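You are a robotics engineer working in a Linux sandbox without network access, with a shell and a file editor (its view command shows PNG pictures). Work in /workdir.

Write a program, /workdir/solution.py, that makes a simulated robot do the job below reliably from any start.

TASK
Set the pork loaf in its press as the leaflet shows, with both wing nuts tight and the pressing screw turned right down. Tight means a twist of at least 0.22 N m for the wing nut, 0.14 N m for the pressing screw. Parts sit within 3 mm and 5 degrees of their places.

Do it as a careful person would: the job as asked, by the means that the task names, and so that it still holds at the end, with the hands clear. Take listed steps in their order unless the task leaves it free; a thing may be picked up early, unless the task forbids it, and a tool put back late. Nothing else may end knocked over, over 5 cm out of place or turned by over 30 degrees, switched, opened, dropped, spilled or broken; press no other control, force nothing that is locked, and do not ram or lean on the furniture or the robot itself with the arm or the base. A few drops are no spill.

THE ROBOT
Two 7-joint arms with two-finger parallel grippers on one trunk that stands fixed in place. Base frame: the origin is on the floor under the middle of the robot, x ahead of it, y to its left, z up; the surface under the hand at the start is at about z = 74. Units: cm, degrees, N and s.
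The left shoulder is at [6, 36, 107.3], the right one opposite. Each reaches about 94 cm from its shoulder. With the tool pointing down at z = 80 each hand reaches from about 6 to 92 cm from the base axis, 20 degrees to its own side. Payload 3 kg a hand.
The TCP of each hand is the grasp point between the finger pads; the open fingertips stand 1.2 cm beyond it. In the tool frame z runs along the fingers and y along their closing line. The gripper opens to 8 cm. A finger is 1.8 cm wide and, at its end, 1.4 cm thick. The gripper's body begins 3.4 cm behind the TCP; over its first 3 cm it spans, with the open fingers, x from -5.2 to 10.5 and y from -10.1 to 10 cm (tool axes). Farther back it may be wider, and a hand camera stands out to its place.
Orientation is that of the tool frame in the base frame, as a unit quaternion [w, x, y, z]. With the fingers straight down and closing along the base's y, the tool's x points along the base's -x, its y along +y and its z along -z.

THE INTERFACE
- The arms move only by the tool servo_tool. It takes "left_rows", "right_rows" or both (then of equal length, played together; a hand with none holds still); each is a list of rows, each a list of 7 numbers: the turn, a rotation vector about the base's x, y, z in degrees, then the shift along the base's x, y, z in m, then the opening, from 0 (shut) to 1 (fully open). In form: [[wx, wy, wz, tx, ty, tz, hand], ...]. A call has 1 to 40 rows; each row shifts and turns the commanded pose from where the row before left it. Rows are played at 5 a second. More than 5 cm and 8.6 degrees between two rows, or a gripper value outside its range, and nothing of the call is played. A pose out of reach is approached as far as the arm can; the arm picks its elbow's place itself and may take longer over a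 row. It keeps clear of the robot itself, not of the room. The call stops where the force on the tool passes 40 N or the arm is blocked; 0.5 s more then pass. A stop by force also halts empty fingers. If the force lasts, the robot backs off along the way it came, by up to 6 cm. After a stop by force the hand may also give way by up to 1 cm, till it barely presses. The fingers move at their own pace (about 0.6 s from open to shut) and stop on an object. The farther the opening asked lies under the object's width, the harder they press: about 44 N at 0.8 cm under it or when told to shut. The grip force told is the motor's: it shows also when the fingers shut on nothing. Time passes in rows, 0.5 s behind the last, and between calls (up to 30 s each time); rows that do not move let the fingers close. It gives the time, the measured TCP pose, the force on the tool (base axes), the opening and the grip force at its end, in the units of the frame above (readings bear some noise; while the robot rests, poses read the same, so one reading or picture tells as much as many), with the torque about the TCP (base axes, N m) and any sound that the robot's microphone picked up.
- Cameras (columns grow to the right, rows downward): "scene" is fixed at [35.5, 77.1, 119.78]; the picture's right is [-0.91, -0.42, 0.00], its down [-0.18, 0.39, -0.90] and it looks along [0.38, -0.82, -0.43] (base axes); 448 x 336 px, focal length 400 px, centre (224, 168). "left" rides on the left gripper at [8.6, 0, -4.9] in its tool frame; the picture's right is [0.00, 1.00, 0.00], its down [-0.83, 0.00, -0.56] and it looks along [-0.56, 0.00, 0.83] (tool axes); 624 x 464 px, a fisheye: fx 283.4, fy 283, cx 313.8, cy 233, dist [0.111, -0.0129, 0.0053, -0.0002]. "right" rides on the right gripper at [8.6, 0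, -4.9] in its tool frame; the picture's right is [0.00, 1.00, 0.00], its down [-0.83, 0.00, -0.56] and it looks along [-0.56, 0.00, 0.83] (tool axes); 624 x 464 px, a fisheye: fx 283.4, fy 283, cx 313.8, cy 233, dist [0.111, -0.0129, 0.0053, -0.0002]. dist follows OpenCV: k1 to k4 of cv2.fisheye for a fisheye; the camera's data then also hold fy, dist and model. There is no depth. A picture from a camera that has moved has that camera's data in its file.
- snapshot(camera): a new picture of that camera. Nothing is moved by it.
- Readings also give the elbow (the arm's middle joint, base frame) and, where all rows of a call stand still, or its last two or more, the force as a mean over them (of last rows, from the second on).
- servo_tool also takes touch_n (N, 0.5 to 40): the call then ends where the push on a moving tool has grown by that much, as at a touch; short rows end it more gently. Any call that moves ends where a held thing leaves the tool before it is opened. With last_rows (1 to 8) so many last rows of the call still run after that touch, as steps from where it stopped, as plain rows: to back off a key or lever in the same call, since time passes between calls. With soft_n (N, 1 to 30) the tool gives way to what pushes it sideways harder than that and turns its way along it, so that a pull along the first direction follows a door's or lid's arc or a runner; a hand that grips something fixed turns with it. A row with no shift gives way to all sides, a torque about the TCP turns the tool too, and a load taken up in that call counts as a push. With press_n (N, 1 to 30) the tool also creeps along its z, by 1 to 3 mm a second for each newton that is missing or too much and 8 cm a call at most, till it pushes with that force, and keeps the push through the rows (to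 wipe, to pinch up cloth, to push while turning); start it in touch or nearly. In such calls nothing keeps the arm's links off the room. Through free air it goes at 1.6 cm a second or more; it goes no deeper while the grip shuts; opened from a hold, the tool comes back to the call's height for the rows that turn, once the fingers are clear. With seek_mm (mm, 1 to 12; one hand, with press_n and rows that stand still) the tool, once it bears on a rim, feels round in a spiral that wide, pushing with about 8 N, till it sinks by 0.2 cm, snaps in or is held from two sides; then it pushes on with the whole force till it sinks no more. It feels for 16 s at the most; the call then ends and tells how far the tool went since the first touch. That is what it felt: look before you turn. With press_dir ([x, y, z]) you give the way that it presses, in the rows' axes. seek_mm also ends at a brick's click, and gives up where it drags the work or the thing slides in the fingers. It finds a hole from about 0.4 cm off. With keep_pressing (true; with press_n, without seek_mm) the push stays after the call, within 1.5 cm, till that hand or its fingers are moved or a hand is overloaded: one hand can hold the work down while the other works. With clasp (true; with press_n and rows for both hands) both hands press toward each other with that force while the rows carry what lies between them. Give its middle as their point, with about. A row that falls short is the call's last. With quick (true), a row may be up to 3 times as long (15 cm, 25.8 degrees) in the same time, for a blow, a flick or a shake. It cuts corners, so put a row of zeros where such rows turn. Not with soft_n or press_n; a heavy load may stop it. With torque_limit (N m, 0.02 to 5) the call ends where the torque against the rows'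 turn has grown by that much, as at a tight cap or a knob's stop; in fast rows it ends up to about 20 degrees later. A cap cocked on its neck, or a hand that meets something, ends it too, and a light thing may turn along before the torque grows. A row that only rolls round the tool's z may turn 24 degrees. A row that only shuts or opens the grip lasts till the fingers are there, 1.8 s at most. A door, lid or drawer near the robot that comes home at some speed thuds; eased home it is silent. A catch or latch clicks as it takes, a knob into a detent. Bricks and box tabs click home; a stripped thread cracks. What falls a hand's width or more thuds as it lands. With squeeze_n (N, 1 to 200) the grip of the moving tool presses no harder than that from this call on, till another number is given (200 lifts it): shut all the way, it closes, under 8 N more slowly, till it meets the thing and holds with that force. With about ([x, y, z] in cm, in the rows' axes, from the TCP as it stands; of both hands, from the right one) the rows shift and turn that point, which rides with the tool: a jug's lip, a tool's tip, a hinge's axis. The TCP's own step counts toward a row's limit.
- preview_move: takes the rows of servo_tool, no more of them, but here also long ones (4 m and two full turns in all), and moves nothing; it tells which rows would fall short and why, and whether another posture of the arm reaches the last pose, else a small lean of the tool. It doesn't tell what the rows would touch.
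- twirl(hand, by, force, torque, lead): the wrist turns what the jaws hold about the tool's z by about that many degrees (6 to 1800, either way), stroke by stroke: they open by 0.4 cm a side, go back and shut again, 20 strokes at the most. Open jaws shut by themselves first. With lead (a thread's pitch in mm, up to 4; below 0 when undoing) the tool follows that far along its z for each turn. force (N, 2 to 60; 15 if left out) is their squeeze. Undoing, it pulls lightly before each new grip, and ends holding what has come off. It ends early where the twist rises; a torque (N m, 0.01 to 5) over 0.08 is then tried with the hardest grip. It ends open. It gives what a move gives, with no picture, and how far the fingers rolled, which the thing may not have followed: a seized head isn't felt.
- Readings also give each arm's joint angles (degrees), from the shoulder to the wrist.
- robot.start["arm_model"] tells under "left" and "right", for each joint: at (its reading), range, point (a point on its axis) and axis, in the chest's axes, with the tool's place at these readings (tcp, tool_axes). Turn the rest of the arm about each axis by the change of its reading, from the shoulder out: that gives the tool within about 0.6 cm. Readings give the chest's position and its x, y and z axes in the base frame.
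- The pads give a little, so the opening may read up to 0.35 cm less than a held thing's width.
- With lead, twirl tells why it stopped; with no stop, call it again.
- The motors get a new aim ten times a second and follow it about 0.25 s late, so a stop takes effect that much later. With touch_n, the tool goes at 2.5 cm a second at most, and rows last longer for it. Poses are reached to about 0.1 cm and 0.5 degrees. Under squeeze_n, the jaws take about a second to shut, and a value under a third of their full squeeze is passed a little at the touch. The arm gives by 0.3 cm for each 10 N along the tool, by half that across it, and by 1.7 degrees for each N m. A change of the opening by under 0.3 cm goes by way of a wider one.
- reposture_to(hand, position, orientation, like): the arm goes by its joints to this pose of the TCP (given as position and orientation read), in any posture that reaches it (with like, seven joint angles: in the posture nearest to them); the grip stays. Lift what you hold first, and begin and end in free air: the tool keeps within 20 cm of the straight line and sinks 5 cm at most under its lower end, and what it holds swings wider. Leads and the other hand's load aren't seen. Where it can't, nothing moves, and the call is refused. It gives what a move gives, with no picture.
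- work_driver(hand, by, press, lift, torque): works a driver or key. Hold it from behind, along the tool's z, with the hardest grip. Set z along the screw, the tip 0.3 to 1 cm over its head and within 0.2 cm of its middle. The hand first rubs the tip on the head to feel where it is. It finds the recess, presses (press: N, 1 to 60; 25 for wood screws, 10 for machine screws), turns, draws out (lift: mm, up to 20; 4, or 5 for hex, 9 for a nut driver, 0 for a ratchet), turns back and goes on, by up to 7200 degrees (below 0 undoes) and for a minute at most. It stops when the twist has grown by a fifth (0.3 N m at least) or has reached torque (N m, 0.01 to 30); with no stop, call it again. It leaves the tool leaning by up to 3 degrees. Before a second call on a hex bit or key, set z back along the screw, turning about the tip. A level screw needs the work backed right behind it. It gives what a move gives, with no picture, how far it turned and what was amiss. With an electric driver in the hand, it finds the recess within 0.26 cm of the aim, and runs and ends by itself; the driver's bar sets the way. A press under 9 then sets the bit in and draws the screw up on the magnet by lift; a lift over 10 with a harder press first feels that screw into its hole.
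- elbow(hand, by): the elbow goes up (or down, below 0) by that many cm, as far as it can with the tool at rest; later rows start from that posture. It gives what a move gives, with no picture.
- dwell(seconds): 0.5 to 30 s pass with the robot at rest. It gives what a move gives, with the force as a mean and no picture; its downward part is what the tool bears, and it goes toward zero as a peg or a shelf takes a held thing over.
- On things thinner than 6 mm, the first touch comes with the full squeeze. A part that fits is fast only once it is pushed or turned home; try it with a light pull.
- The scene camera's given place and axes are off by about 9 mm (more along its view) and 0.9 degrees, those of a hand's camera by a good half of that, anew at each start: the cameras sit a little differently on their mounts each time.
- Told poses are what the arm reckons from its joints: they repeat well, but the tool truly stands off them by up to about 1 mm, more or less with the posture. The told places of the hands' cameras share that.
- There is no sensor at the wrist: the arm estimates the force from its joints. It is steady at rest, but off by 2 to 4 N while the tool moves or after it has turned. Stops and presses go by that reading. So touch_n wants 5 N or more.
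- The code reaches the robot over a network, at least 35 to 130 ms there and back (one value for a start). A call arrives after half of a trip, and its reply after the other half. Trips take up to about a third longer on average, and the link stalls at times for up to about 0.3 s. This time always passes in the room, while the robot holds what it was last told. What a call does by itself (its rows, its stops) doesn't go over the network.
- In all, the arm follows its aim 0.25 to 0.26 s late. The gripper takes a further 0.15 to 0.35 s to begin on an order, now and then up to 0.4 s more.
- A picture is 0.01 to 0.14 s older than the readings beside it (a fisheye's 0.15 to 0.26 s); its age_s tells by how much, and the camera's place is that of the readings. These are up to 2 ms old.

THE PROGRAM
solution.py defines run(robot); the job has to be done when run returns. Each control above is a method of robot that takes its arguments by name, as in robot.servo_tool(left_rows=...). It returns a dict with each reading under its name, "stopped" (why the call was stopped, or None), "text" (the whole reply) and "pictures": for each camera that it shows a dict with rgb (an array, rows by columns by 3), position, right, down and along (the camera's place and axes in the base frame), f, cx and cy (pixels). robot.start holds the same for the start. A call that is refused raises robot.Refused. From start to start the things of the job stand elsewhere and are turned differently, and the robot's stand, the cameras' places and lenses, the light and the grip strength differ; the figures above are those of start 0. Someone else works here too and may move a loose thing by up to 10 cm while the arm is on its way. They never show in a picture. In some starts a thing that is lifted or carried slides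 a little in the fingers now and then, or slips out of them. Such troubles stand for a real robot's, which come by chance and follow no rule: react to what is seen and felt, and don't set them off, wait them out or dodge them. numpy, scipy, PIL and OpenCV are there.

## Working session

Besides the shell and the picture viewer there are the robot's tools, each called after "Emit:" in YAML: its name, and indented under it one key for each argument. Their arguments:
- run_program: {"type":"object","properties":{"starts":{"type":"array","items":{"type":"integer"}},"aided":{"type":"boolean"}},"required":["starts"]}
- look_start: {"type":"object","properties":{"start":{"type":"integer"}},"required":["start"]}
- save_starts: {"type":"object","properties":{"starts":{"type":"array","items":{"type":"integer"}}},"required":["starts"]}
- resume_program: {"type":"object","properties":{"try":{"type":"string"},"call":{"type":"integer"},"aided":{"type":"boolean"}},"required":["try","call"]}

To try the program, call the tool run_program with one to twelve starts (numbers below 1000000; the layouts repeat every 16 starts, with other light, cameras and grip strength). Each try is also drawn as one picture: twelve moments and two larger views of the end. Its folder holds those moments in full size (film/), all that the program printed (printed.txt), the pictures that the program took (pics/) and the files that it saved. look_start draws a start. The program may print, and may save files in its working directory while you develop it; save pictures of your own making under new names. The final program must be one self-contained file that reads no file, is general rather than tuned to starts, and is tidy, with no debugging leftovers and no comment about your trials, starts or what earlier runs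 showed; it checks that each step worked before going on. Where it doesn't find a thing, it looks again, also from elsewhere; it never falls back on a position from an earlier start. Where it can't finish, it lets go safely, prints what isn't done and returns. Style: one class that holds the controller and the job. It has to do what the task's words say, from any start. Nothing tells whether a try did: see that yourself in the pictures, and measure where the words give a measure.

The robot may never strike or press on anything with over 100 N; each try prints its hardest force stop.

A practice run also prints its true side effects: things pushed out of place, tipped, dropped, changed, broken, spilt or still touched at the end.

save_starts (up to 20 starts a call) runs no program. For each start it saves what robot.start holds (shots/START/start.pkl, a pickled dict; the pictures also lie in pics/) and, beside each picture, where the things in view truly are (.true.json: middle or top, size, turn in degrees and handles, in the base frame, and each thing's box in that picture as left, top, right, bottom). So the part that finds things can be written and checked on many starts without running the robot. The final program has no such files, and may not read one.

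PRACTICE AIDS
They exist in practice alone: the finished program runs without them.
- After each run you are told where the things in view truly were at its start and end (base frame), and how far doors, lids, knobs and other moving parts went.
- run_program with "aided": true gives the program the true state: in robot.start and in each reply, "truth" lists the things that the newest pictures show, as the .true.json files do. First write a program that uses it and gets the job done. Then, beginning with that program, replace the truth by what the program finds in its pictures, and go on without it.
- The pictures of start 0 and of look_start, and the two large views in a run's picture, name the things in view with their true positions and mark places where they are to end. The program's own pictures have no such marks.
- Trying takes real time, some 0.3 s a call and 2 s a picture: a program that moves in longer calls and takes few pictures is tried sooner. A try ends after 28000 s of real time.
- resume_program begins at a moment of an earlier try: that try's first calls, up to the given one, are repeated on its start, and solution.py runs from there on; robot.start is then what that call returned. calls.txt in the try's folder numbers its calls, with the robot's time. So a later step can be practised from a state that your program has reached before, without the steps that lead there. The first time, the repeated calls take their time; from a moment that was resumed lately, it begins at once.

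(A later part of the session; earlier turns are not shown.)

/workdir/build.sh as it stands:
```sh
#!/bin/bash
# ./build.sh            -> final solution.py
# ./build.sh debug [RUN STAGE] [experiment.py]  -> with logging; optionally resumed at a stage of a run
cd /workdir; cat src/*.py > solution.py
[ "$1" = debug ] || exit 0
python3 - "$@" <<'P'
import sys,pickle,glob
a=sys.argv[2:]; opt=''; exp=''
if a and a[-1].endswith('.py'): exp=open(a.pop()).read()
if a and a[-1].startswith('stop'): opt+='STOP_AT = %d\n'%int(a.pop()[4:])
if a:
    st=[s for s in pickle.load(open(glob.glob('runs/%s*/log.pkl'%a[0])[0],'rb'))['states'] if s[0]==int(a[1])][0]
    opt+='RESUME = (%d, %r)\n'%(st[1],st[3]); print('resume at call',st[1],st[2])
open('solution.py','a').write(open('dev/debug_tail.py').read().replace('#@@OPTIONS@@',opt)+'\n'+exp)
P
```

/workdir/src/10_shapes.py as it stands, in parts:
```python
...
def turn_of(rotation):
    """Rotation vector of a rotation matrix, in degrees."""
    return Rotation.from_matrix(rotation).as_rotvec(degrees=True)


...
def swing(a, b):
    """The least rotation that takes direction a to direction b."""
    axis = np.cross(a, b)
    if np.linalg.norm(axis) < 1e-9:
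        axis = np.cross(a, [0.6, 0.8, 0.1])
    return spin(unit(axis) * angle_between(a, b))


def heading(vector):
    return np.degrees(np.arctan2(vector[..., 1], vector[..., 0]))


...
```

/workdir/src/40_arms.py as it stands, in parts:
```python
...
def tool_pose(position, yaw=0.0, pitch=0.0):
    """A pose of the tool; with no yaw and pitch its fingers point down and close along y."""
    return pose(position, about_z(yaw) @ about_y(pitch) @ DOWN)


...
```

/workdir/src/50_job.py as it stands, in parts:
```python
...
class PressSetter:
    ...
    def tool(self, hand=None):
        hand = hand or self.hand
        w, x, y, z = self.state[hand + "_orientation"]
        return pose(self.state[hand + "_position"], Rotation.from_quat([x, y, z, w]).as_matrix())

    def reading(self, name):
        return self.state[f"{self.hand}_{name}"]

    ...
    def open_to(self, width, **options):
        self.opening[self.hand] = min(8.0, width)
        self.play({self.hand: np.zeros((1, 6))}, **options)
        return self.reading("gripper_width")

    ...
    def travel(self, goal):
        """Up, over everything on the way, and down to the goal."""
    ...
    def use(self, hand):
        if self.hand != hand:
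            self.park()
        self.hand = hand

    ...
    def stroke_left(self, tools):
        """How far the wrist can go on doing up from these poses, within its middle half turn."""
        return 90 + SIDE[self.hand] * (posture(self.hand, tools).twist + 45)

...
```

Emit:
resume_program:
  try: "010_start3"
  call: 123

```text
start 3: the program ran to its end; ended at 343 s after 44 calls; force stops 0; side effects: gio nut1 is still touched; picture: runs/014_start3/film.png
truly, at the start (base frame, cm): press foot middle [63.6, -1.2, 82.0], turned -87.0 degrees; steel mould middle [79.9, 26.3, 79.3], turned -35.0 degrees; wrapped pork loaf middle [82.8, 40.5, 78.7], turned -155.0 degrees; press plunger middle [62.4, 33.6, 76.3], turned -147.0 degrees; cross bar middle [55.4, -33.8, 75.1], turned 126.0 degrees; spacer tube middle [66.2, 17.9, 80.8], turned -86.0 degrees; spacer tube middle [78.2, 18.7, 80.8], turned -86.0 degrees; wing nut middle [69.6, -34.1, 75.9], turned -154.0 degrees; wing nut middle [68.0, -47.7, 75.9], turned -102.0 degrees; pressing screw middle [54.7, -19.8, 77.0], turned 168.0 degrees; bamboo board middle [70.4, -33.9, 75.7], turned -80.0 degrees; bamboo board middle [71.5, 28.8, 75.9], turned -86.0 degrees
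truly, at the end (base frame, cm): press foot middle [63.6, -1.4, 82.0], turned -89.0 degrees; steel mould middle [63.6, -1.3, 79.7], turned -23.0 degrees; press plunger middle [63.7, -1.4, 84.5], turned -148.0 degrees; cross bar middle [63.7, -1.4, 87.8], turned -89.0 degrees; spacer tube middle [63.6, 5.6, 81.2], turned -103.0 degrees; spacer tube middle [63.7, -8.4, 81.2], turned -102.0 degrees; wing nut middle [69.6, -34.1, 75.9], turned -154.0 degrees; wing nut middle [63.7, -8.3, 90.0], turned 137.0 degrees; pressing screw middle [54.7, -19.8, 77.0], turned 168.0 degrees; bamboo board middle [70.4, -33.9, 75.7], turned -80.0 degrees; leaflet middle [97.9, -4.7, 87.3], turned -92.0 degrees; bamboo board middle [71.5, 28.8, 75.9], turned -86.0 degrees
 now l 
[139 t286] installed [63.81 -8.25 89.18]
      fit#8 v3 nut 0.67 d[ 0.06 -0.   -0.01] r[-0.  -0.1 -0.9]
[142 t290]    play {'touch_n': 7.0} r p[63.89 -8.24 91.15] F[-1.8 -0.9  0.1] Tz-0.06 w5.26  
[143 t292]    play {} r p[63.92 -8.24 91.16] F[-1.5 -1.3  2.6] Tz-0.12 w4.07  
[144 t293]    play {'torque_limit': 0.5} r p[63.9  -8.19 91.14] F[5.2 2.5 5. ] Tz0.10 w4.07  
[144 t293] ROLL -91 -91.4 J7 45 goal [63.86 -8.25 91.08] r p[63.9  -8.19 91.14] F[5.2 2.5 5. ] Tz0.10 w4.07 
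[147 t299]    play {} r p[63.88 -8.2  90.99] F[2.  1.7 0.5] Tz0.10 w4.05  
[148 t302]    play {'torque_limit': 0.5} r p[63.97 -8.24 90.9 ] F[7.3 1.8 2. ] Tz-0.15 w4.05  
[148 t302] ROLL -180 -180.3 J7 45 goal [63.86 -8.25 91.02] r p[63.97 -8.24 90.9 ] F[7.3 1.8 2. ] Tz-0.15 w4.05 
[151 t308]    play {} r p[63.8  -8.19 91.05] F[ 2.8  3.  -1.3] Tz-0.03 w4.07  
[152 t311]    play {'torque_limit': 0.5} r p[64.01 -8.31 90.98] F[9.8 5.6 2.3] Tz-0.28 w4.07  
[152 t311] ROLL -180 -179.8 J7 45 goal [63.86 -8.25 90.96] r p[64.01 -8.31 90.98] F[9.8 5.6 2.3] Tz-0.28 w4.07 
[155 t317]    play {} r p[63.68 -8.21 90.92] F[6.3 3.9 0.6] Tz0.02 w4.05  
[156 t320]    play {'torque_limit': 0.5} r p[63.92 -8.4  90.93] F[8.7 3.  1.2] Tz-0.17 w4.05  
[156 t320] ROLL -180 -179.8 J7 45 goal [63.86 -8.25 90.89] r p[63.92 -8.4  90.93] F[8.7 3.  1.2] Tz-0.17 w4.05 
[159 t326]    play {} r p[63.67 -8.23 90.95] F[-1.   0.8 -0.1] Tz-0.01 w4.07  
[160 t329]    play {'torque_limit': 0.5} r p[64.03 -8.4  90.91] F[8.4 0.  1.5] Tz-0.21 w4.07  
[160 t329] ROLL -180 -180.7 J7 46 goal [63.86 -8.25 90.83] r p[64.03 -8.4  90.91] F[8.4 0.  1.5] Tz-0.21 w4.07 
[163 t334]    play {} r p[63.62 -8.2  90.62] F[-1.7 -4.   0.9] Tz0.04 w4.05  
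[164 t337]    play {'torque_limit': 0.5} r p[63.91 -8.53 90.57] F[ 0.5 -7.5  1.4] Tz-0.22 w4.05  
[164 t337] ROLL -179 -179.9 J7 45 goal [63.86 -8.25 90.77] r p[63.91 -8.53 90.57] F[ 0.5 -7.5  1.4] Tz-0.22 w4.05 
[167 t343]    play {} r p[63.91 -8.39 90.92] F[ -0.8 -13.3   1. ] Tz-0.04 w1.57  
Traceback (most recent call last):
  File "solution.py", line 1835, in run
    (EXPERIMENT if 'EXPERIMENT' in globals() else Debug.run)(job)
    ~~~~~~~~~~~~~~~~~~~~~~~~~~~~~~~~~~~~~~~~~~~~~~~~~~~~~~~~^^^^^
  File "solution.py", line 1865, in EXPERIMENT
    job.turn_home(thing)
    ~~~~~~~~~~~~~^^^^^^^
  File "solution.py", line 1675, in turn_home
    raise Trouble(f"the fingers did not get hold of the {thing.name}")
<run_path>.Trouble: the fingers did not get hold of the nut

[167 t343] end, cpu 1
```

```bash
cd /workdir && ls runs/014_start3; tail -32 runs/014_start3/calls.txt | cut -c1-400; grep -h "commanded" runs/*/printed.txt | head -3 | cut -c1-400
```

```text
calls.txt
film
film.png
log.pkl
pics
printed.txt
solution.py
136 281.2 s servo_tool
137 282.6 s servo_tool
138 283.7 s servo_tool
139 285.9 s servo_tool
140 287.1 s servo_tool
141 287.1 s snapshot
142 289.8 s servo_tool
143 291.5 s servo_tool
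144 293.4 s servo_tool
145 295.0 s servo_tool
146 297.3 s servo_tool
147 299.0 s servo_tool
148 302.2 s servo_tool
149 304.1 s servo_tool
150 306.5 s servo_tool
151 308.1 s servo_tool
152 311.1 s servo_tool
153 312.6 s servo_tool
154 315.0 s servo_tool
155 316.6 s servo_tool
156 319.6 s servo_tool
157 321.5 s servo_tool
158 323.9 s servo_tool
159 325.5 s servo_tool
160 328.7 s servo_tool
161 330.2 s servo_tool
162 332.6 s servo_tool
163 334.2 s servo_tool
164 337.2 s servo_tool
165 338.8 s servo_tool
166 341.1 s servo_tool
167 342.6 s servo_tool
go right [60.5 -1.2 75.4] -> [57.84, -1.15, 75.37] F [0.3, 0.7, -0.3] w 0.0 stopped in row 16 (right hand): the force on the tool changed by as much as was asked; the commanded pose now lies on the row's line, as far along as the tool got t 89.0
go right [52.  -1.2 74. ] -> [51.91, -1.24, 75.26] F [-0.5, 0.2, 0.7] w 0.0 stopped in row 7 (right hand): the force on the tool changed by as much as was asked; the commanded pose now lies on the row's line, as far along as the tool got t 91.9
go right [63.6 -1.2 75.5] -> [63.56, -1.21, 77.12] F [0.1, -0.5, 0.3] w 7.99 stopped in row 13 (right hand): the force on the tool changed by as much as was asked; the commanded pose now lies on the row's line, as far along as the tool got t 134.3
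```

```bash
cd /workdir && cat runs/012_start3/printed.txt | grep -v "fit#" | cut -c1-200 | head -90; cat src/40_arms.py
```

```text
[123 t255]  pick nut right cost 0.0 lean 0 grip [0.   0.   1.85] 4.15 skew 0 final True
[127 t264]    play {'touch_n': 7.0} r p[ 68.19 -47.72  76.58] F[-1.8 -0.6  0.1] Tz0.06 w5.65  
[128 t265]    play {} r p[ 68.19 -47.72  76.57] F[-1.7 -0.6  0.5] Tz0.02 w4.05  
[129 t267]  picked r p[ 68.2  -47.74  80.56] F[-1.2 -0.3 -1.2] Tz-0.08 w4.05
[131 t272]    aim [63.89 -7.95 89.1 ] hold [0.15 0.09 1.79] part [-0.2  -0.4   3.95] lean 0.5
[133 t274]    aim [63.93 -7.95 89.1 ] hold [0.22 0.05 1.75] part [ 0.02 -0.08  1.59] lean 0.6
[135 t276]    play {'touch_n': 8.0} r p[64.06 -7.77 91.75] F[ 0.1  0.1 -0.5] Tz0.02 w4.05 stopped in row 5 (right hand): the force on the tool changed by as much as was asked; the commanded pose now l
[136 t281]    play {'press_n': 9, 'seek_mm': 3, 'press_dir': [0, 0, -1]} r p[63.97 -8.05 90.9 ] F[ 2.3 -0.1 -1. ] Tz0.00 w4.05 stopped in row 1 (right hand): it sank and bears again, or is held from t
[137 t283]    play {'touch_n': 8.0} r p[63.97 -8.05 90.9 ] F[0.7 0.1 0.2] Tz0.08 w4.05 stopped in row 4 (right hand): the force on the tool changed by as much as was asked; the commanded pose now l 
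[140 t286] released [63.83 -8.23 89.13] lean 0.37361275590992604
[142 t291]    play {'touch_n': 7.0} r p[63.84 -8.23 91.  ] F[-0.8 -1.4  0.1] Tz-0.06 w5.26  
[143 t292]    play {} r p[63.91 -8.25 91.01] F[ 0.1 -1.3  0.6] Tz0.02 w4.05  
[144 t294]    play {'press_n': 4, 'torque_limit': 0.5} r p[63.87 -8.18 90.95] F[1.4 3.  4.1] Tz-0.12 w4.05  
[144 t294] TURN -91 yaw -108.6->160.0 J7 45 r p[63.87 -8.18 90.95] F[1.4 3.  4.1] Tz-0.12 w4.05 
[146 t298] TURN 180 yaw 160.5->-19.5 J7 -123 r p[63.84 -8.23 90.83] F[-0.7 -1.8 -0.4] Tz-0.02 w5.26 
[147 t300]    play {} r p[63.86 -8.21 90.85] F[-1.3  0.9 -0.7] Tz-0.04 w4.05  
[148 t303]    play {'press_n': 4, 'torque_limit': 0.5} r p[63.98 -8.22 90.78] F[4.5 1.5 6.2] Tz-0.01 w4.05  
[148 t303] TURN -180 yaw -19.6->160.5 J7 45 r p[63.98 -8.22 90.78] F[4.5 1.5 6.2] Tz-0.01 w4.05 
[150 t306] TURN 180 yaw 160.4->-19.3 J7 -123 r p[63.83 -8.25 90.55] F[-1.9 -1.9 -0.7] Tz-0.01 w5.15 
[151 t308]    play {} r p[63.83 -8.2  90.59] F[-2.3  0.4 -0.5] Tz-0.02 w4.07  
[152 t311]    play {'torque_limit': 0.5} r p[63.99 -8.26 90.57] F[5.4 4.2 3. ] Tz-0.23 w4.07  
[152 t311] TURN -180 yaw -19.3->160.1 J7 46 r p[63.99 -8.26 90.57] F[5.4 4.2 3. ] Tz-0.23 w4.07 
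[154 t316] TURN 180 yaw 159.9->-19.5 J7 -122 r p[63.86 -8.31 90.4 ] F[ 1.8 -0.2 -0.8] Tz-0.03 w5.17 
[155 t317]    play {} r p[63.89 -8.22 90.43] F[ 2.  -0.5 -0.9] Tz0.04 w4.07  
[156 t320]    play {'torque_limit': 0.5} r p[63.93 -8.27 90.35] F[3.1 3.9 2.6] Tz-0.21 w4.07  
[156 t320] TURN -180 yaw -19.5->160.1 J7 46 r p[63.93 -8.27 90.35] F[3.1 3.9 2.6] Tz-0.21 w4.07 
[158 t324] TURN 180 yaw 160.3->-19.6 J7 -122 r p[63.85 -8.24 90.38] F[-1.2  2.2  0.6] Tz-0.07 w5.17 
[159 t324] seen [63.81 -8.29 88.95]
[160 t326]    play {} r p[63.84 -8.24 90.33] F[-0.6  2.   0.7] Tz-0.03 w4.07  
[161 t329]    play {'torque_limit': 0.5} r p[64.   -8.27 90.28] F[4.8 2.4 1.9] Tz-0.22 w4.07  
[161 t329] TURN -180 yaw -19.7->160.2 J7 46 r p[64.   -8.27 90.28] F[4.8 2.4 1.9] Tz-0.22 w4.07 
[163 t332] TURN 180 yaw 160.3->-19.5 J7 -122 r p[63.83 -8.26 90.23] F[-0.2 -1.6 -1.9] Tz0.05 w5.17 
[164 t334]    play {} r p[63.85 -8.22 90.24] F[-0.2 -1.6 -1.7] Tz0.14 w4.07  
[165 t337]    play {'torque_limit': 0.5} r p[63.98 -8.29 90.17] F[6.1 3.2 4.8] Tz-0.43 w4.07  
[165 t337] TURN -180 yaw -19.5->160.2 J7 46 r p[63.98 -8.29 90.17] F[6.1 3.2 4.8] Tz-0.43 w4.07 
[167 t341] TURN 180 yaw 160.2->-19.2 J7 -122 r p[63.8  -8.24 90.11] F[0.7 1.  0.4] Tz-0.01 w5.17 
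[168 t342]    play {} r p[63.82 -8.22 90.12] F[1.5 1.2 0.6] Tz-0.13 w4.07  
[169 t345]    play {'torque_limit': 0.5} r p[63.98 -8.29 90.06] F[4.3 2.6 3.5] Tz-0.19 w4.07  
[169 t345] TURN -180 yaw -19.6->160.1 J7 46 r p[63.98 -8.29 90.06] F[4.3 2.6 3.5] Tz-0.19 w4.07 
[171 t349] TURN 180 yaw 160.4->-19.5 J7 -121 r p[63.87 -8.27 89.95] F[-0.8 -0.5  1.3] Tz0.07 w5.17 
[172 t350]    play {} r p[63.86 -8.25 89.96] F[-0.5  0.1  1.5] Tz0.00 w4.07  
[173 t353]    play {'torque_limit': 0.5} r p[63.96 -8.26 89.89] F[5.3 2.6 2.5] Tz-0.14 w4.07  
[173 t353] TURN -180 yaw -19.5->160.0 J7 46 r p[63.96 -8.26 89.89] F[5.3 2.6 2.5] Tz-0.14 w4.07 
[175 t357] TURN 180 yaw 160.5->-19.6 J7 -122 r p[63.91 -8.25 89.88] F[-1.1 -0.3 -1.5] Tz0.11 w5.17 
[176 t357] seen [63.66 -8.37 88.41]
[177 t359]    play {} r p[63.9  -8.26 89.88] F[-1.  -0.8 -1.7] Tz0.05 w4.07  
[178 t362]    play {'torque_limit': 0.5} r p[63.93 -8.28 89.8 ] F[6.2 3.9 3. ] Tz-0.24 w4.07  
[178 t362] TURN -180 yaw -19.8->160.1 J7 45 r p[63.93 -8.28 89.8 ] F[6.2 3.9 3. ] Tz-0.24 w4.07 
[180 t365] TURN 180 yaw 160.4->-19.6 J7 -122 r p[63.85 -8.3  89.73] F[1.8 0.6 0.3] Tz-0.10 w5.17 
[181 t367]    play {} r p[63.87 -8.26 89.73] F[2.  0.3 0.6] Tz-0.05 w4.07  
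[182 t370]    play {'torque_limit': 0.5} r p[63.94 -8.27 89.68] F[5.7 1.2 2.4] Tz-0.11 w4.07  
[182 t370] TURN -180 yaw -19.6->160.1 J7 46 r p[63.94 -8.27 89.68] F[5.7 1.2 2.4] Tz-0.11 w4.07 
[184 t374] TURN 180 yaw 160.4->-19.5 J7 -122 r p[63.88 -8.25 89.6 ] F[-1.5 -0.6 -0.1] Tz-0.08 w5.17 
[185 t375]    play {} r p[63.88 -8.25 89.62] F[-1.6 -0.5 -0.8] Tz0.06 w4.09  
[186 t378]    play {'torque_limit': 0.5} r p[63.86 -7.96 89.62] F[3.1 4.7 0.4] Tz-0.01 w4.07 stopped in row 8 (right hand): the torque grew by the amount asked; the commanded pose is now the measured 
[186 t378] TURN -180 yaw -19.5->-118.5 J7 -30 r p[63.86 -7.96 89.62] F[3.1 4.7 0.4] Tz-0.01 w4.07 STOP
[187 t379]    play {} r p[63.86 -7.96 89.62] F[3.8 4.9 0.4] Tz-0.04 w4.07  
[187 t379] TURN 0 yaw -118.5->-118.5 J7 -30 r p[63.86 -7.96 89.62] F[3.8 4.9 0.4] Tz-0.04 w4.07 
[188 t380]    play {} r p[63.87 -7.97 89.62] F[3.7 6.1 0.6] Tz-0.10 w4.07  
[188 t380] TURN -2 yaw -118.5->-120.4 J7 -28 r p[63.87 -7.97 89.62] F[3.7 6.1 0.6] Tz-0.10 w4.07 
[189 t381]    play {} r p[63.88 -7.98 89.62] F[3.7 5.6 0.9] Tz-0.09 w4.07  
[189 t381] TURN -2 yaw -120.4->-122.3 J7 -26 r p[63.88 -7.98 89.62] F[3.7 5.6 0.9] Tz-0.09 w4.07 
[190 t382]    play {} r p[63.89 -7.98 89.62] F[3.9 6.5 0.4] Tz-0.06 w4.07  
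[190 t382] TURN -2 yaw -122.3->-124.2 J7 -24 r p[63.89 -7.98 89.62] F[3.9 6.5 0.4] Tz-0.06 w4.07 
[191 t384]    play {} r p[63.9  -7.99 89.62] F[4.1 6.1 0.2] Tz-0.14 w4.07  
[191 t384] TURN -2 yaw -124.2->-126.4 J7 -22 r p[63.9  -7.99 89.62] F[4.1 6.1 0.2] Tz-0.14 w4.07 
[192 t385]    play {} r p[63.9  -8.   89.62] F[6.8 8.1 0.2] Tz-0.12 w4.07  
[192 t385] TURN -2 yaw -126.4->-128.6 J7 -20 r p[63.9  -8.   89.62] F[6.8 8.1 0.2] Tz-0.12 w4.07 
[193 t386]    play {} r p[63.91 -8.01 89.62] F[7.  7.7 0.6] Tz-0.03 w4.07  
[193 t386] TURN -2 yaw -128.6->-130.6 J7 -18 r p[63.91 -8.01 89.62] F[7.  7.7 0.6] Tz-0.03 w4.07 
[194 t387]    play {} r p[63.9  -8.04 89.64] F[3.8 6.6 1.3] Tz-0.04 w4.07  
[194 t387] TURN -2 yaw -130.6->-132.4 J7 -17 r p[63.9  -8.04 89.64] F[3.8 6.6 1.3] Tz-0.04 w4.07 
[195 t388]    play {} r p[63.9  -8.06 89.64] F[6.8 7.8 1.2] Tz-0.03 w4.07  
[195 t388] TURN -2 yaw -132.4->-134.5 J7 -15 r p[63.9  -8.06 89.64] F[6.8 7.8 1.2] Tz-0.03 w4.07 
[196 t389]    play {} r p[63.9  -8.06 89.64] F[6.  7.3 2. ] Tz-0.13 w4.07  
[196 t389] TURN -2 yaw -134.5->-136.2 J7 -13 r p[63.9  -8.06 89.64] F[6.  7.3 2. ] Tz-0.13 w4.07 
[197 t390]    play {} r p[63.91 -8.08 89.64] F[6.4 7.5 1.3] Tz-0.24 w4.07  
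[197 t390] TURN -2 yaw -136.2->-138.5 J7 -11 r p[63.91 -8.08 89.64] F[6.4 7.5 1.3] Tz-0.24 w4.07 
[198 t392]    play {} r p[63.92 -8.09 89.64] F[6.4 7.2 1.8] Tz-0.13 w4.07  
[198 t392] TURN -2 yaw -138.5->-140.5 J7 -9 r p[63.92 -8.09 89.64] F[6.4 7.2 1.8] Tz-0.13 w4.07 
[199 t393]    play {} r p[63.93 -8.08 89.65] F[6.3 7.8 1.9] Tz-0.18 w4.07  
[199 t393] TURN -2 yaw -140.5->-142.5 J7 -8 r p[63.93 -8.08 89.65] F[6.3 7.8 1.9] Tz-0.18 w4.07 
[200 t394]    play {} r p[63.94 -8.09 89.64] F[6.8 8.4 2.2] Tz-0.09 w4.07  
[200 t394] TURN -2 yaw -142.5->-144.6 J7 -6 r p[63.94 -8.09 89.64] F[6.8 8.4 2.2] Tz-0.09 w4.07 
[201 t395]    play {} r p[63.94 -8.11 89.64] F[6.3 7.2 2.1] Tz-0.14 w4.07  
[201 t395] TURN -2 yaw -144.6->-146.6 J7 -4 r p[63.94 -8.11 89.64] F[6.3 7.2 2.1] Tz-0.14 w4.07 
[202 t396]    play {} r p[63.95 -8.12 89.64] F[7.7 4.1 2.3] Tz-0.14 w4.07  
[202 t396] TURN -2 yaw -146.6->-148.6 J7 -2 r p[63.95 -8.12 89.64] F[7.7 4.1 2.3] Tz-0.14 w4.07 
[203 t397]    play {} r p[63.94 -8.13 89.65] F[7.7 5.2 1.9] Tz-0.08 w4.07  
[203 t397] TURN -2 yaw -148.6->-150.6 J7 0 r p[63.94 -8.13 89.65] F[7.7 5.2 1.9] Tz-0.08 w4.07 


# ---------------------------------------------------------------- what the arms can reach

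def tool_pose(position, yaw=0.0, pitch=0.0):
    """A pose of the tool; with no yaw and pitch its fingers point down and close along y."""
    return pose(position, about_z(yaw) @ about_y(pitch) @ DOWN)


def lean_of(tools):
    return np.degrees(np.arccos(np.clip(-tools[..., 2, 2], -1, 1)))


def posture(hand, tools):
    """The arm's posture, elbow up, at tool poses; usable tells whether it can take them."""
    point, z = tools[..., :3, 3], tools[..., :3, 2]
    shoulder = SHOULDER * [1, SIDE[hand], 1]
    forearm = unit(point - 20.7 * z - shoulder) - [0, 0, 0.5]
    for _ in range(3):
        inward = unit(z * (forearm * z).sum(-1, keepdims=True) - forearm)
        wrist = point - 20.7 * z + 8.8 * inward
        reach = np.linalg.norm(wrist - shoulder, axis=-1, keepdims=True)
        out = (wrist - shoulder) / reach
        up = unit([0, 0, 1] - out * out[..., 2:])
        bend = np.arccos(np.clip((reach ** 2 + 39.3 ** 2 - 32.7 ** 2) / (2 * reach * 39.3), -1, 1))
        elbow = wrist - 39.3 * (out * np.cos(bend) - up * np.sin(bend))
        forearm = out * np.cos(bend + 0.21) - up * np.sin(bend + 0.21)
    hinge = np.cross(z, inward)
    twist = np.arctan2((tools[..., :3, 0] * hinge).sum(-1), (tools[..., :3, 0] * inward).sum(-1))
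    twist = wrapped(45 - SIDE[hand] * np.degrees(twist)) - 45
    upright = (hinge * np.cross(up, out)).sum(-1)
    usable = ((reach[..., 0] < REACH) & (reach[..., 0] > 30) & (abs(twist + 45) < 154)
              & ((forearm * z).sum(-1) < 0.97) & (upright > 0.3) & (lean_of(tools) < 66))
    return Record(wrist=wrist, elbow=elbow, hinge=hinge, twist=twist, reach=reach[..., 0],
                  usable=usable, outward=out)


def route(hand, start, goal):
    """Tool poses from start to goal on a straight line, with the wrist turning the way it can."""
    ends = np.array([start, goal])
    leans = np.array([turn_of(swing([0, 0, -1], tool[:3, 2])) for tool in ends])
    yaws = heading((spin(-leans) @ ends[:, :3, :3] @ DOWN)[..., 0])
    bearings = heading(ends[:, :3, 3] - SHOULDER * [1, SIDE[hand], 1])
    expected = np.diff(SIDE[hand] * posture(hand, ends).twist + bearings)[0]
    turn = expected + wrapped(yaws[1] - yaws[0] - expected)
    shares = np.linspace(0, 1, 41)[:, None]
    tools = np.tile(np.eye(4), (len(shares), 1, 1))
    tools[:, :3, :3] = (spin(leans[0] + shares * (leans[1] - leans[0]))
                        @ spin((yaws[0] + shares * turn) * [0, 0, 1]) @ DOWN)
    tools[:, :3, 3] = start[:3, 3] + shares * (goal[:3, 3] - start[:3, 3])
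    return tools


def arched(tools, lack):
    """A path raised where it lacks height and lowered where it need not be high, without dips."""
    shifts = np.linalg.norm(np.diff(tools[:, :2, 3], axis=0), axis=1)
    turns = np.linalg.norm(np.diff(tools[:, :3, :2], axis=0), axis=1).max(1)
    way = np.r_[0, np.cumsum(shifts + 12 * turns)]
    needed = np.maximum(tools[:, 2, 3] + lack, tools[[0, -1], 2, 3].min())
    needed[[0, -1]] = np.maximum(needed[[0, -1]], tools[[0, -1], 2, 3])
    heights = (needed - 1.2 * (abs(way[:, None] - way) - 2).clip(0)).max(1)
    heights = np.minimum(np.maximum.accumulate(heights), np.maximum.accumulate(heights[::-1])[::-1])
    tops, shares = raised(tools, heights - tools[:, 2, 3]), np.linspace(0, 1, 8)[1:-1]
    up, down = (raised([tools[end]] * 6, shares * (heights[end] - tools[end, 2, 3])) for end in (0, -1))
    return np.concatenate([up, tops, down[::-1]])


def within_reach(hand, tools):
    """The poses drawn toward the shoulder where they are too far from it."""
    arm, tools = posture(hand, tools), tools.copy()
    tools[..., :2, 3] -= arm.outward[..., :2] * np.maximum(arm.reach - REACH, 0)[..., None]
    return tools


def steps_along(tools, stride, turn=8.0):
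    """Turns and shifts that follow a path at an even pace, starting and ending gently."""
    rotations = Rotation.from_matrix(tools[:, :3, :3])
    turns = np.degrees((rotations[1:] * rotations[:-1].inv()).magnitude())
    lengths = np.linalg.norm(np.diff(tools[:, :3, 3], axis=0), axis=1)
    progress = np.r_[0, np.cumsum(np.maximum(lengths / stride, turns / turn) + 1e-6)]
    paces = np.ones(int(progress[-1]) + 1)
    if len(paces) > 2:
        paces = np.r_[0.5, paces[1:], 0.5]
    marks = np.r_[0, np.cumsum(paces)] / paces.sum() * progress[-1]
    marks[-1] = progress[-1]
    rotations = Slerp(progress, rotations)(marks)
    places = np.column_stack([np.interp(marks, progress, axis) for axis in tools[:, :3, 3].T])
    return np.hstack([(rotations[1:] * rotations[:-1].inv()).as_rotvec(degrees=True),
                      np.diff(places, axis=0) / 100])


# ---------------------------------------------------------------- room for the hand

def skin(solids, pitch):
    """Points all over the surface of convex solids."""
    body, points = shape(solids, spacing=pitch), []
    for corners, planes in zip(solids, body.planes):
        spans = [np.linspace(low, high, int((high - low) / pitch) + 2)
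                 for low, high in zip(corners.min(0), corners.max(0))]
        cloud = np.array(np.meshgrid(*spans)).reshape(3, -1).T
        gaps = (cloud @ planes[:, :3].T + planes[:, 3]).max(1)
        points.append(cloud[(gaps < 0.01) & (gaps > -0.6 * pitch)])
    return np.vstack([body.corners, body.points, *points]).astype(np.float32)


@functools.cache
def palm_points():
    """The gripper without its fingers: body, wrist, counterweight, camera and its strut."""
    wrist = np.vstack([cylinder(4.5, -15.5, -10.5, count=16), box(2.3, (0, 9.2), (-13.5, -10.5))])
    strut = np.vstack([box((2, 2.1), 0.6, (-9.8, -8.3)), box((8, 8.1), 0.6, (-7.2, -5.8))])
    return skin([box(2.2, 10.2, (-11, -3.35)), cylinder(3.3, -10.5, -8.3, count=12), wrist, strut,
                 box((-5.3, -2.2), 1.7, (-8.2, -4.0)), box((7.6, 11), 1.5, (-7, -3.1))], 0.7)


@functools.cache
def finger_points(opening):
    upper = np.vstack([box(1, (0.2, 1.6), (-1.1, -1)), box(1.05, (0.9, 2.7), (-3.4, -2.4))])
    finger = skin([box(0.9, (0, 1.42), (-1, FINGERTIP)), upper], 0.45) + [0, opening / 2, 0]
    return np.vstack([finger, finger * [1, -1, 1]]).astype(np.float32)


def height_map(bodies, table, pitch):
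    """The height of what stands on the table, given as pairs of a shape and its pose."""
    places = grid(pitch)
    heights = np.full(places.shape[:2], table, np.float32)
    for body, frame in bodies:
        for corners, planes in zip(body.solids, body.planes):
            x, y = cells_of(carried(frame, corners), pitch)
            window = np.s_[x.min():x.max() + 1, y.min():y.max() + 1]
            planes = planes @ inverse(frame)
            rising = planes[:, 2] >= 0
            slopes = np.where(rising, 1, -1) * np.maximum(abs(planes[:, 2]), 1e-6)
            levels = -(places[window] @ planes[:, :2].T + planes[:, 3]) / slopes
            top = levels[..., rising].min(-1)
            solid = top >= levels[..., ~rising].max(-1)
            heights[window] = np.maximum(heights[window], np.where(solid, top, table))
    return heights


def obstacles(bodies, table, sides):
    """Height maps, widened by each of MARGINS and for the arm; beside the table all is wall."""
    heights, across = height_map(bodies, table, 0.2), grid(0.2)[0, :, 1]
    heights[:, (across < sides[0]) | (across > sides[1])] = table + 27
    widened = [cv2.dilate(heights, cv2.getStructuringElement(
        cv2.MORPH_ELLIPSE, (2 * round(margin / 0.2) + 1,) * 2)) for margin in MARGINS]
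    radii = np.hypot(*np.mgrid[-6:7, -6:7])
    arm = ndimage.grey_dilation(ndimage.maximum_filter(heights, 5)[::5, ::5], footprint=radii <= 6,
                                structure=np.sqrt(np.maximum(36 - radii ** 2, 0)))
    return Record(widened=widened, arm=arm)


def headroom(heights, tools, points):
    """How far points that ride with the tool stay above a height map, for each tool pose."""
    placed = points @ tools[:, :3, :3].transpose(0, 2, 1).astype(np.float32)
    placed += tools[:, None, :3, 3]
    return (placed[..., 2] - heights[cells_of(placed, 0.2)]).min(1)


def arm_headroom(maps, hand, tools):
    arm = posture(hand, tools)
    head = tools[:, :3, 3] - 20.7 * tools[:, :3, 2]
    balls = [head + share * (arm.wrist - head) for share in (0, 0.5)]
    balls += [arm.wrist + offset * arm.hinge for offset in (3.5, 7)]
    balls += [arm.wrist + share * (arm.elbow - arm.wrist) for share in np.arange(0, 0.8, 0.08)]
    balls = np.array(balls)
    return (balls[..., 2] - maps.arm[cells_of(balls, 1.0)]).min(0)


def crowding(maps, hand, tools, opening):
    """A cost for how near the hand comes to things at each pose; infinite where it would touch."""
    costs = np.where(posture(hand, tools).usable, 0.0, np.inf)
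    costs[arm_headroom(maps, hand, tools) < 0.3] = np.inf
    for points, gap, prices in ((finger_points(round(opening, 1)), 0.08, (np.inf, 1, 0.5, 0, 0)),
                                (palm_points(), 0.25, (np.inf, np.inf, 3, 1.2, 0.4))):
        doubtful = np.flatnonzero(np.isfinite(costs))
        for heights, price in list(zip(maps.widened, prices))[::-1]:
            if price and len(doubtful):
                doubtful = doubtful[headroom(heights, tools[doubtful], points) < gap]
                costs[doubtful] += price
    return costs


def strain(hand, tools):
    """A cost for leaning the tool, stretching the arm and twisting the wrist far."""
    arm = posture(hand, tools)
    return ((lean_of(tools) / 22) ** 2 + 1.5 * ramp(arm.reach, REACH - 3, REACH)
            + 0.2 * ((arm.twist + 45) / 150) ** 2)
```

```bash
cd /workdir && sed -n '/^def EXPERIMENT/,$p' runs/012_start3/solution.py; tail -12 runs/012_start3/printed.txt | cut -c1-200
```

```text
def EXPERIMENT(job):
    def T(): return job.reading('wrist_torque')[2]
    def yaw(): return heading(job.tool()[:3, 0])
    def J7(): return job.reading('joint angles')[6]
    def turn(deg, step=22.5, dz=0, **o):
        n = max(1, int(np.ceil(abs(deg) / step - 1e-6))); y = yaw()
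        r = job.play({job.hand: np.tile([0, 0, deg / n, 0, 0, dz / n / 100], (n, 1))}, **o)
        job.say('TURN %.0f yaw %.1f->%.1f J7 %.0f' % (deg, y, yaw(), J7()), job.brief(), 'STOP' if r else '')
        return r
    for step, zgrip, gy, wid, limit in ((STEPS[6], 1.85, 90, 4.15, 0.5), (STEPS[7], 1.85, 90, 4.15, 1.3), (STEPS[8], 5.4, 0, 1.4, 1.0)):
        job.check_seated = lambda *a: None
        thing = job.install(*step)
        view = job.look(); f = job.fit_in(view, thing, leeway([.15, .15, .3], [1, 1, 4])); thing.frame = job.settled(thing.name, f.frame)
        job.say('released', thing.frame[:3, 3], 'lean', angle_between(f.frame[:3, 2], [0, 0, 1]))
        tools = spun(thing.frame, 180) @ tool_pose((0, 0, zgrip), gy)
        end = 45 if job.hand == 'right' else -135
        way = -SIDE[job.hand] * (end - posture(job.hand, tools).twist)
        k = np.argmin(abs(way - 100)); job.opening[job.hand] = 6.0 if gy == 0 else 5.2
        job.travel(raised(tools[k], 3.5)); job.feel(tools[k]); amount = way[k]
        for n in range(45):
            w = job.open_to(0)
            r = turn(-amount, 15, press_n=4, torque_limit=0.5) if n < 2 else turn(-amount, 15, dz=-0.0625, torque_limit=0.5)
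            if r:
                turn(0, rest=3)
                for i in range(40):
                    turn(-2, rest=2)
                    if abs(T()) > limit + .15 or abs(J7() + 45) > 150: break
                turn(0, rest=5)
                job.open_to(6 if gy == 0 else 5.2); turn(0, rest=3)
                break
            job.open_to(6 if gy == 0 else 5.2); turn(180, rest=1)
            amount = 180
            if n % 4 == 3:
                thing.frame = job.tool() @ inverse(tool_pose((0, 0, zgrip), gy)); f = job.fit_in(job.look(), thing, leeway([.1, .1, .25], [1, 1, 4])); job.say('seen', f.frame[:3, 3])
        thing.frame = job.tool() @ inverse(tool_pose((0, 0, zgrip), gy))
        job.move(raised(job.tool(), 4.5)); f = job.fit_in(job.look(), thing, leeway([.1, .1, .25], [1, 1, 4])); job.say('final', f.frame[:3, 3])
        thing.frame = f.frame
  File "solution.py", line 1582, in install
    spot = self.insert(host, seat, place)
  File "solution.py", line 1509, in insert
    point, turn = self.aim(host, seat, depth)
                  ~~~~~~~~^^^^^^^^^^^^^^^^^^^
  File "solution.py", line 1742, in aim
    r = super().aim(host, seat, depth)
  File "solution.py", line 1500, in aim
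    raise Trouble(f"the {host.name} is not seen where it was")
<run_path>.Trouble: the bar is not seen where it was

[481 t878] end, cpu 6
```

View /workdir/runs/014_start3/film.png

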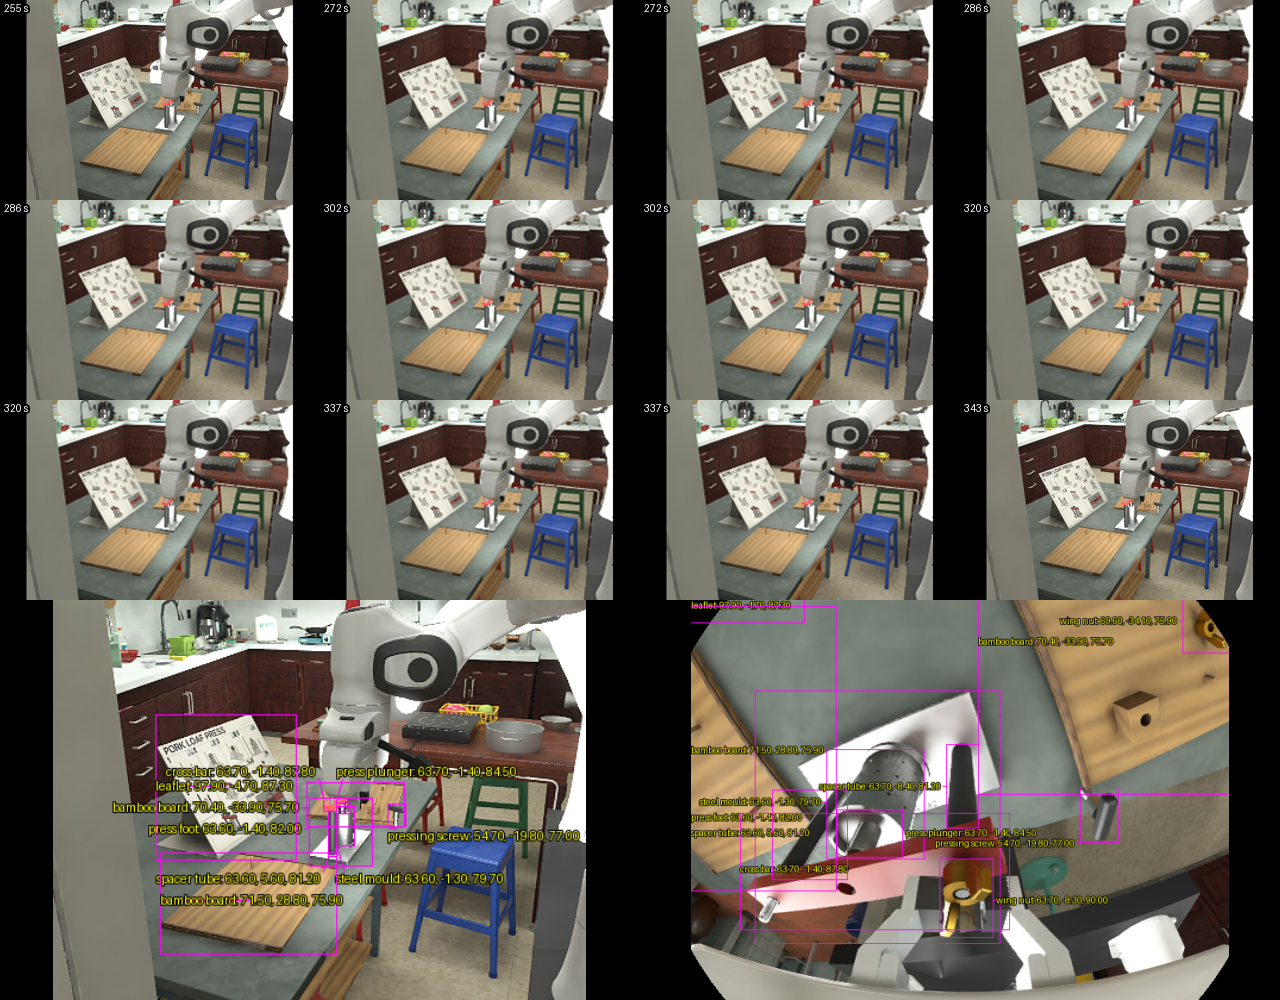

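```bash
cd /workdir && cat > dev/x_air.py <<'P'
def EXPERIMENT(job):
    job.use('right'); job.opening['right'] = 5.3
    job.travel(tool_pose((63.8, -12, 97), -20))
    def raw(rows, **o):
        job.state = job.robot.servo_tool(right_rows=[[*map(float, r), job.opening['right'] / 8] for r in rows], **o)
    def show(tag):
        t = job.tool(); print('%-8s' % tag, (t[:3, 3] - base[:3, 3]).round(2), 'yaw %.1f' % heading(t[:3, 0]), 'lean', turn_of(swing([0, 0, -1], t[:3, 2]))[:2].round(2), 'J', np.array(job.reading('joint angles')).round(0), 'F', np.array(job.reading('wrist_force')).round(1), 'Tz %.2f' % job.reading('wrist_torque')[2], job.state['stopped'] or '')
    def turn(deg, step, **o):
        n = int(np.ceil(abs(deg) / step - 1e-6)); raw(np.tile([0, 0, deg / n, 0, 0, 0], (n, 1)), **o)
    base = job.tool()
    turn(job.stroke_left(job.tool()) * -1 + 180, 15); show('start')
    for i in range(4):
        turn(-180, 15); show('A fwd'); turn(180, 22.5); show('A back')
    for i in range(4):
        job.open_to(0); show('B shut'); turn(-180, 15, torque_limit=0.5); show('B fwd'); job.open_to(5.3); show('B open'); turn(180, 22.5); show('B back')
    for i in range(8):
        raw([[0, 0, 0, 0.0004, 0, 0]]); show('C x')
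    for i in range(3):
        raw(np.zeros((3, 6))); show('D rest')
    for i in range(3):
        turn(-180, 8); show('E fwd'); turn(180, 8); show('E back')
    print(job.state['text'])
P
./build.sh debug 010_start3 9 dev/x_air.py
```

```text
resume at call 123 install nut
```

Emit:
resume_program:
  try: "010_start3"
  call: 123

```text
start 3: the program ran to its end; ended at 355 s after 43 calls; force stops 0; side effects: none; picture: runs/015_start3/film.png
truly, at the start (base frame, cm): press foot middle [63.6, -1.2, 82.0], turned -87.0 degrees; steel mould middle [79.9, 26.3, 79.3], turned -35.0 degrees; wrapped pork loaf middle [82.8, 40.5, 78.7], turned -155.0 degrees; press plunger middle [62.4, 33.6, 76.3], turned -147.0 degrees; cross bar middle [55.4, -33.8, 75.1], turned 126.0 degrees; spacer tube middle [66.2, 17.9, 80.8], turned -86.0 degrees; spacer tube middle [78.2, 18.7, 80.8], turned -86.0 degrees; wing nut middle [69.6, -34.1, 75.9], turned -154.0 degrees; wing nut middle [68.0, -47.7, 75.9], turned -102.0 degrees; pressing screw middle [54.7, -19.8, 77.0], turned 168.0 degrees; bamboo board middle [70.4, -33.9, 75.7], turned -80.0 degrees; bamboo board middle [71.5, 28.8, 75.9], turned -86.0 degrees
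truly, at the end (base frame, cm): press foot middle [63.6, -1.2, 82.0], turned -87.0 degrees; steel mould middle [63.6, -1.2, 79.7], turned -21.0 degrees; press plunger middle [63.6, -1.2, 84.5], turned -145.0 degrees; cross bar middle [63.6, -1.2, 87.8], turned -87.0 degrees; spacer tube middle [63.2, 5.8, 81.2], turned -101.0 degrees; spacer tube middle [64.0, -8.2, 81.2], turned -100.0 degrees; wing nut middle [69.6, -34.1, 75.9], turned -154.0 degrees; wing nut middle [68.0, -47.7, 75.9], turned -102.0 degrees; pressing screw middle [54.7, -19.8, 77.0], turned 168.0 degrees; bamboo board middle [70.4, -33.9, 75.7], turned -80.0 degrees; leaflet middle [97.9, -4.7, 87.3], turned -92.0 degrees; bamboo board middle [71.5, 28.8, 75.9], turned -86.0 degrees
-0.3 -0.2  0.5] Tz -0.11 
C x      [ 0.16 -0.09 -0.03] yaw -22.5 lean [0.16 0.2 ] J [   5.   21.   19.  107.   -8.   53. -130.] F [ 0.  -0.4  0.7] Tz 0.00 
C x      [ 0.26 -0.05 -0.02] yaw -22.5 lean [0.16 0.2 ] J [   5.   21.   19.  107.   -8.   54. -130.] F [-0.2  0.2  0.2] Tz -0.03 
C x      [ 0.25 -0.05 -0.02] yaw -22.5 lean [0.16 0.2 ] J [   5.   21.   19.  107.   -8.   53. -130.] F [-0.1  0.2  0.1] Tz -0.02 
C x      [ 0.31 -0.03  0.  ] yaw -22.5 lean [0.25 0.07] J [   5.   21.   19.  107.   -8.   54. -130.] F [-0.2  0.   0. ] Tz -0.08 
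D rest   [ 0.33 -0.03  0.01] yaw -22.5 lean [0.16 0.2 ] J [   5.   21.   19.  107.   -8.   54. -130.] F [0.6 0.2 0.2] Tz -0.06 
D rest   [ 0.33 -0.02  0.  ] yaw -22.5 lean [0.16 0.2 ] J [   5.   21.   19.  107.   -8.   54. -130.] F [0.6 0.1 0.1] Tz -0.08 
D rest   [ 0.33 -0.03  0.  ] yaw -22.5 lean [0.16 0.2 ] J [   5.   21.   19.  107.   -8.   54. -130.] F [0.6 0.2 0.4] Tz -0.07 
E fwd    [0.34 0.03 0.  ] yaw 157.2 lean [0.02 0.11] J [ 26.  20.  -4. 107.   2.  53.  44.] F [2.7 2.2 1.8] Tz -0.24 
E back   [0.37 0.   0.03] yaw -22.3 lean [-0.11  0.02] J [   5.   21.   19.  107.   -8.   54. -130.] F [ 2.  -0.4  0.3] Tz -0.05 
E fwd    [ 0.29 -0.04 -0.03] yaw 157.2 lean [ 0.2  -0.16] J [ 26.  20.  -4. 107.   2.  53.  44.] F [ 2.4 -0.7  3. ] Tz -0.20 
E back   [ 0.34  0.   -0.01] yaw -22.1 lean [0.02 0.11] J [   5.   21.   19.  107.   -8.   54. -130.] F [1.1 1.3 0.2] Tz -0.03 
E fwd    [ 0.3   0.03 -0.01] yaw 157.3 lean [-0.25 -0.07] J [ 26.  20.  -4. 107.   1.  53.  44.] F [2.1 2.4 2.8] Tz -0.24 
E back   [ 0.31 -0.03 -0.02] yaw -22.3 lean [0.13 0.09] J [   5.   21.   19.  107.   -8.   54. -130.] F [1.1 1.2 0.4] Tz -0.01 
t: 354.8
left_position: [44.97, 40.94, 104.02]
left_orientation: [-0.001, 0.001, 1.0, -0.002]
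left_wrist_force: [1.0, -0.9, 1.8]
left_wrist_torque: [-0.12, 0.2, -0.03]
left_gripper_width: 2.74
left_grasp_force: 0.1
left_joint angles: [-7.8, -25.1, 0.5, 149.1, 0.5, 56.0, -7.8]
left_elbow: [0.11, 35.09, 139.42]
right_position: [64.17, -12.02, 97.05]
right_orientation: [-0.001, 0.981, -0.193, -0.001]
right_wrist_force: [1.1, 1.2, 0.4]
right_wrist_torque: [-0.17, 0.17, -0.01]
right_gripper_width: 5.31
right_grasp_force: 0.1
right_joint angles: [5.1, 20.8, 18.8, 107.0, -7.9, 53.5, -130.2]
right_elbow: [24.19, -31.7, 134.11]
right joints allow a turn about the tool's z of: [260.0, -100.0]
chest position: [0.01, 0.0, 107.29]
chest axes: [[1.0, 0.0, 0.0], [0.0, 1.0, 0.0], [0.0, 0.0, 1.0]]
[166 t355] end, cpu 0
```

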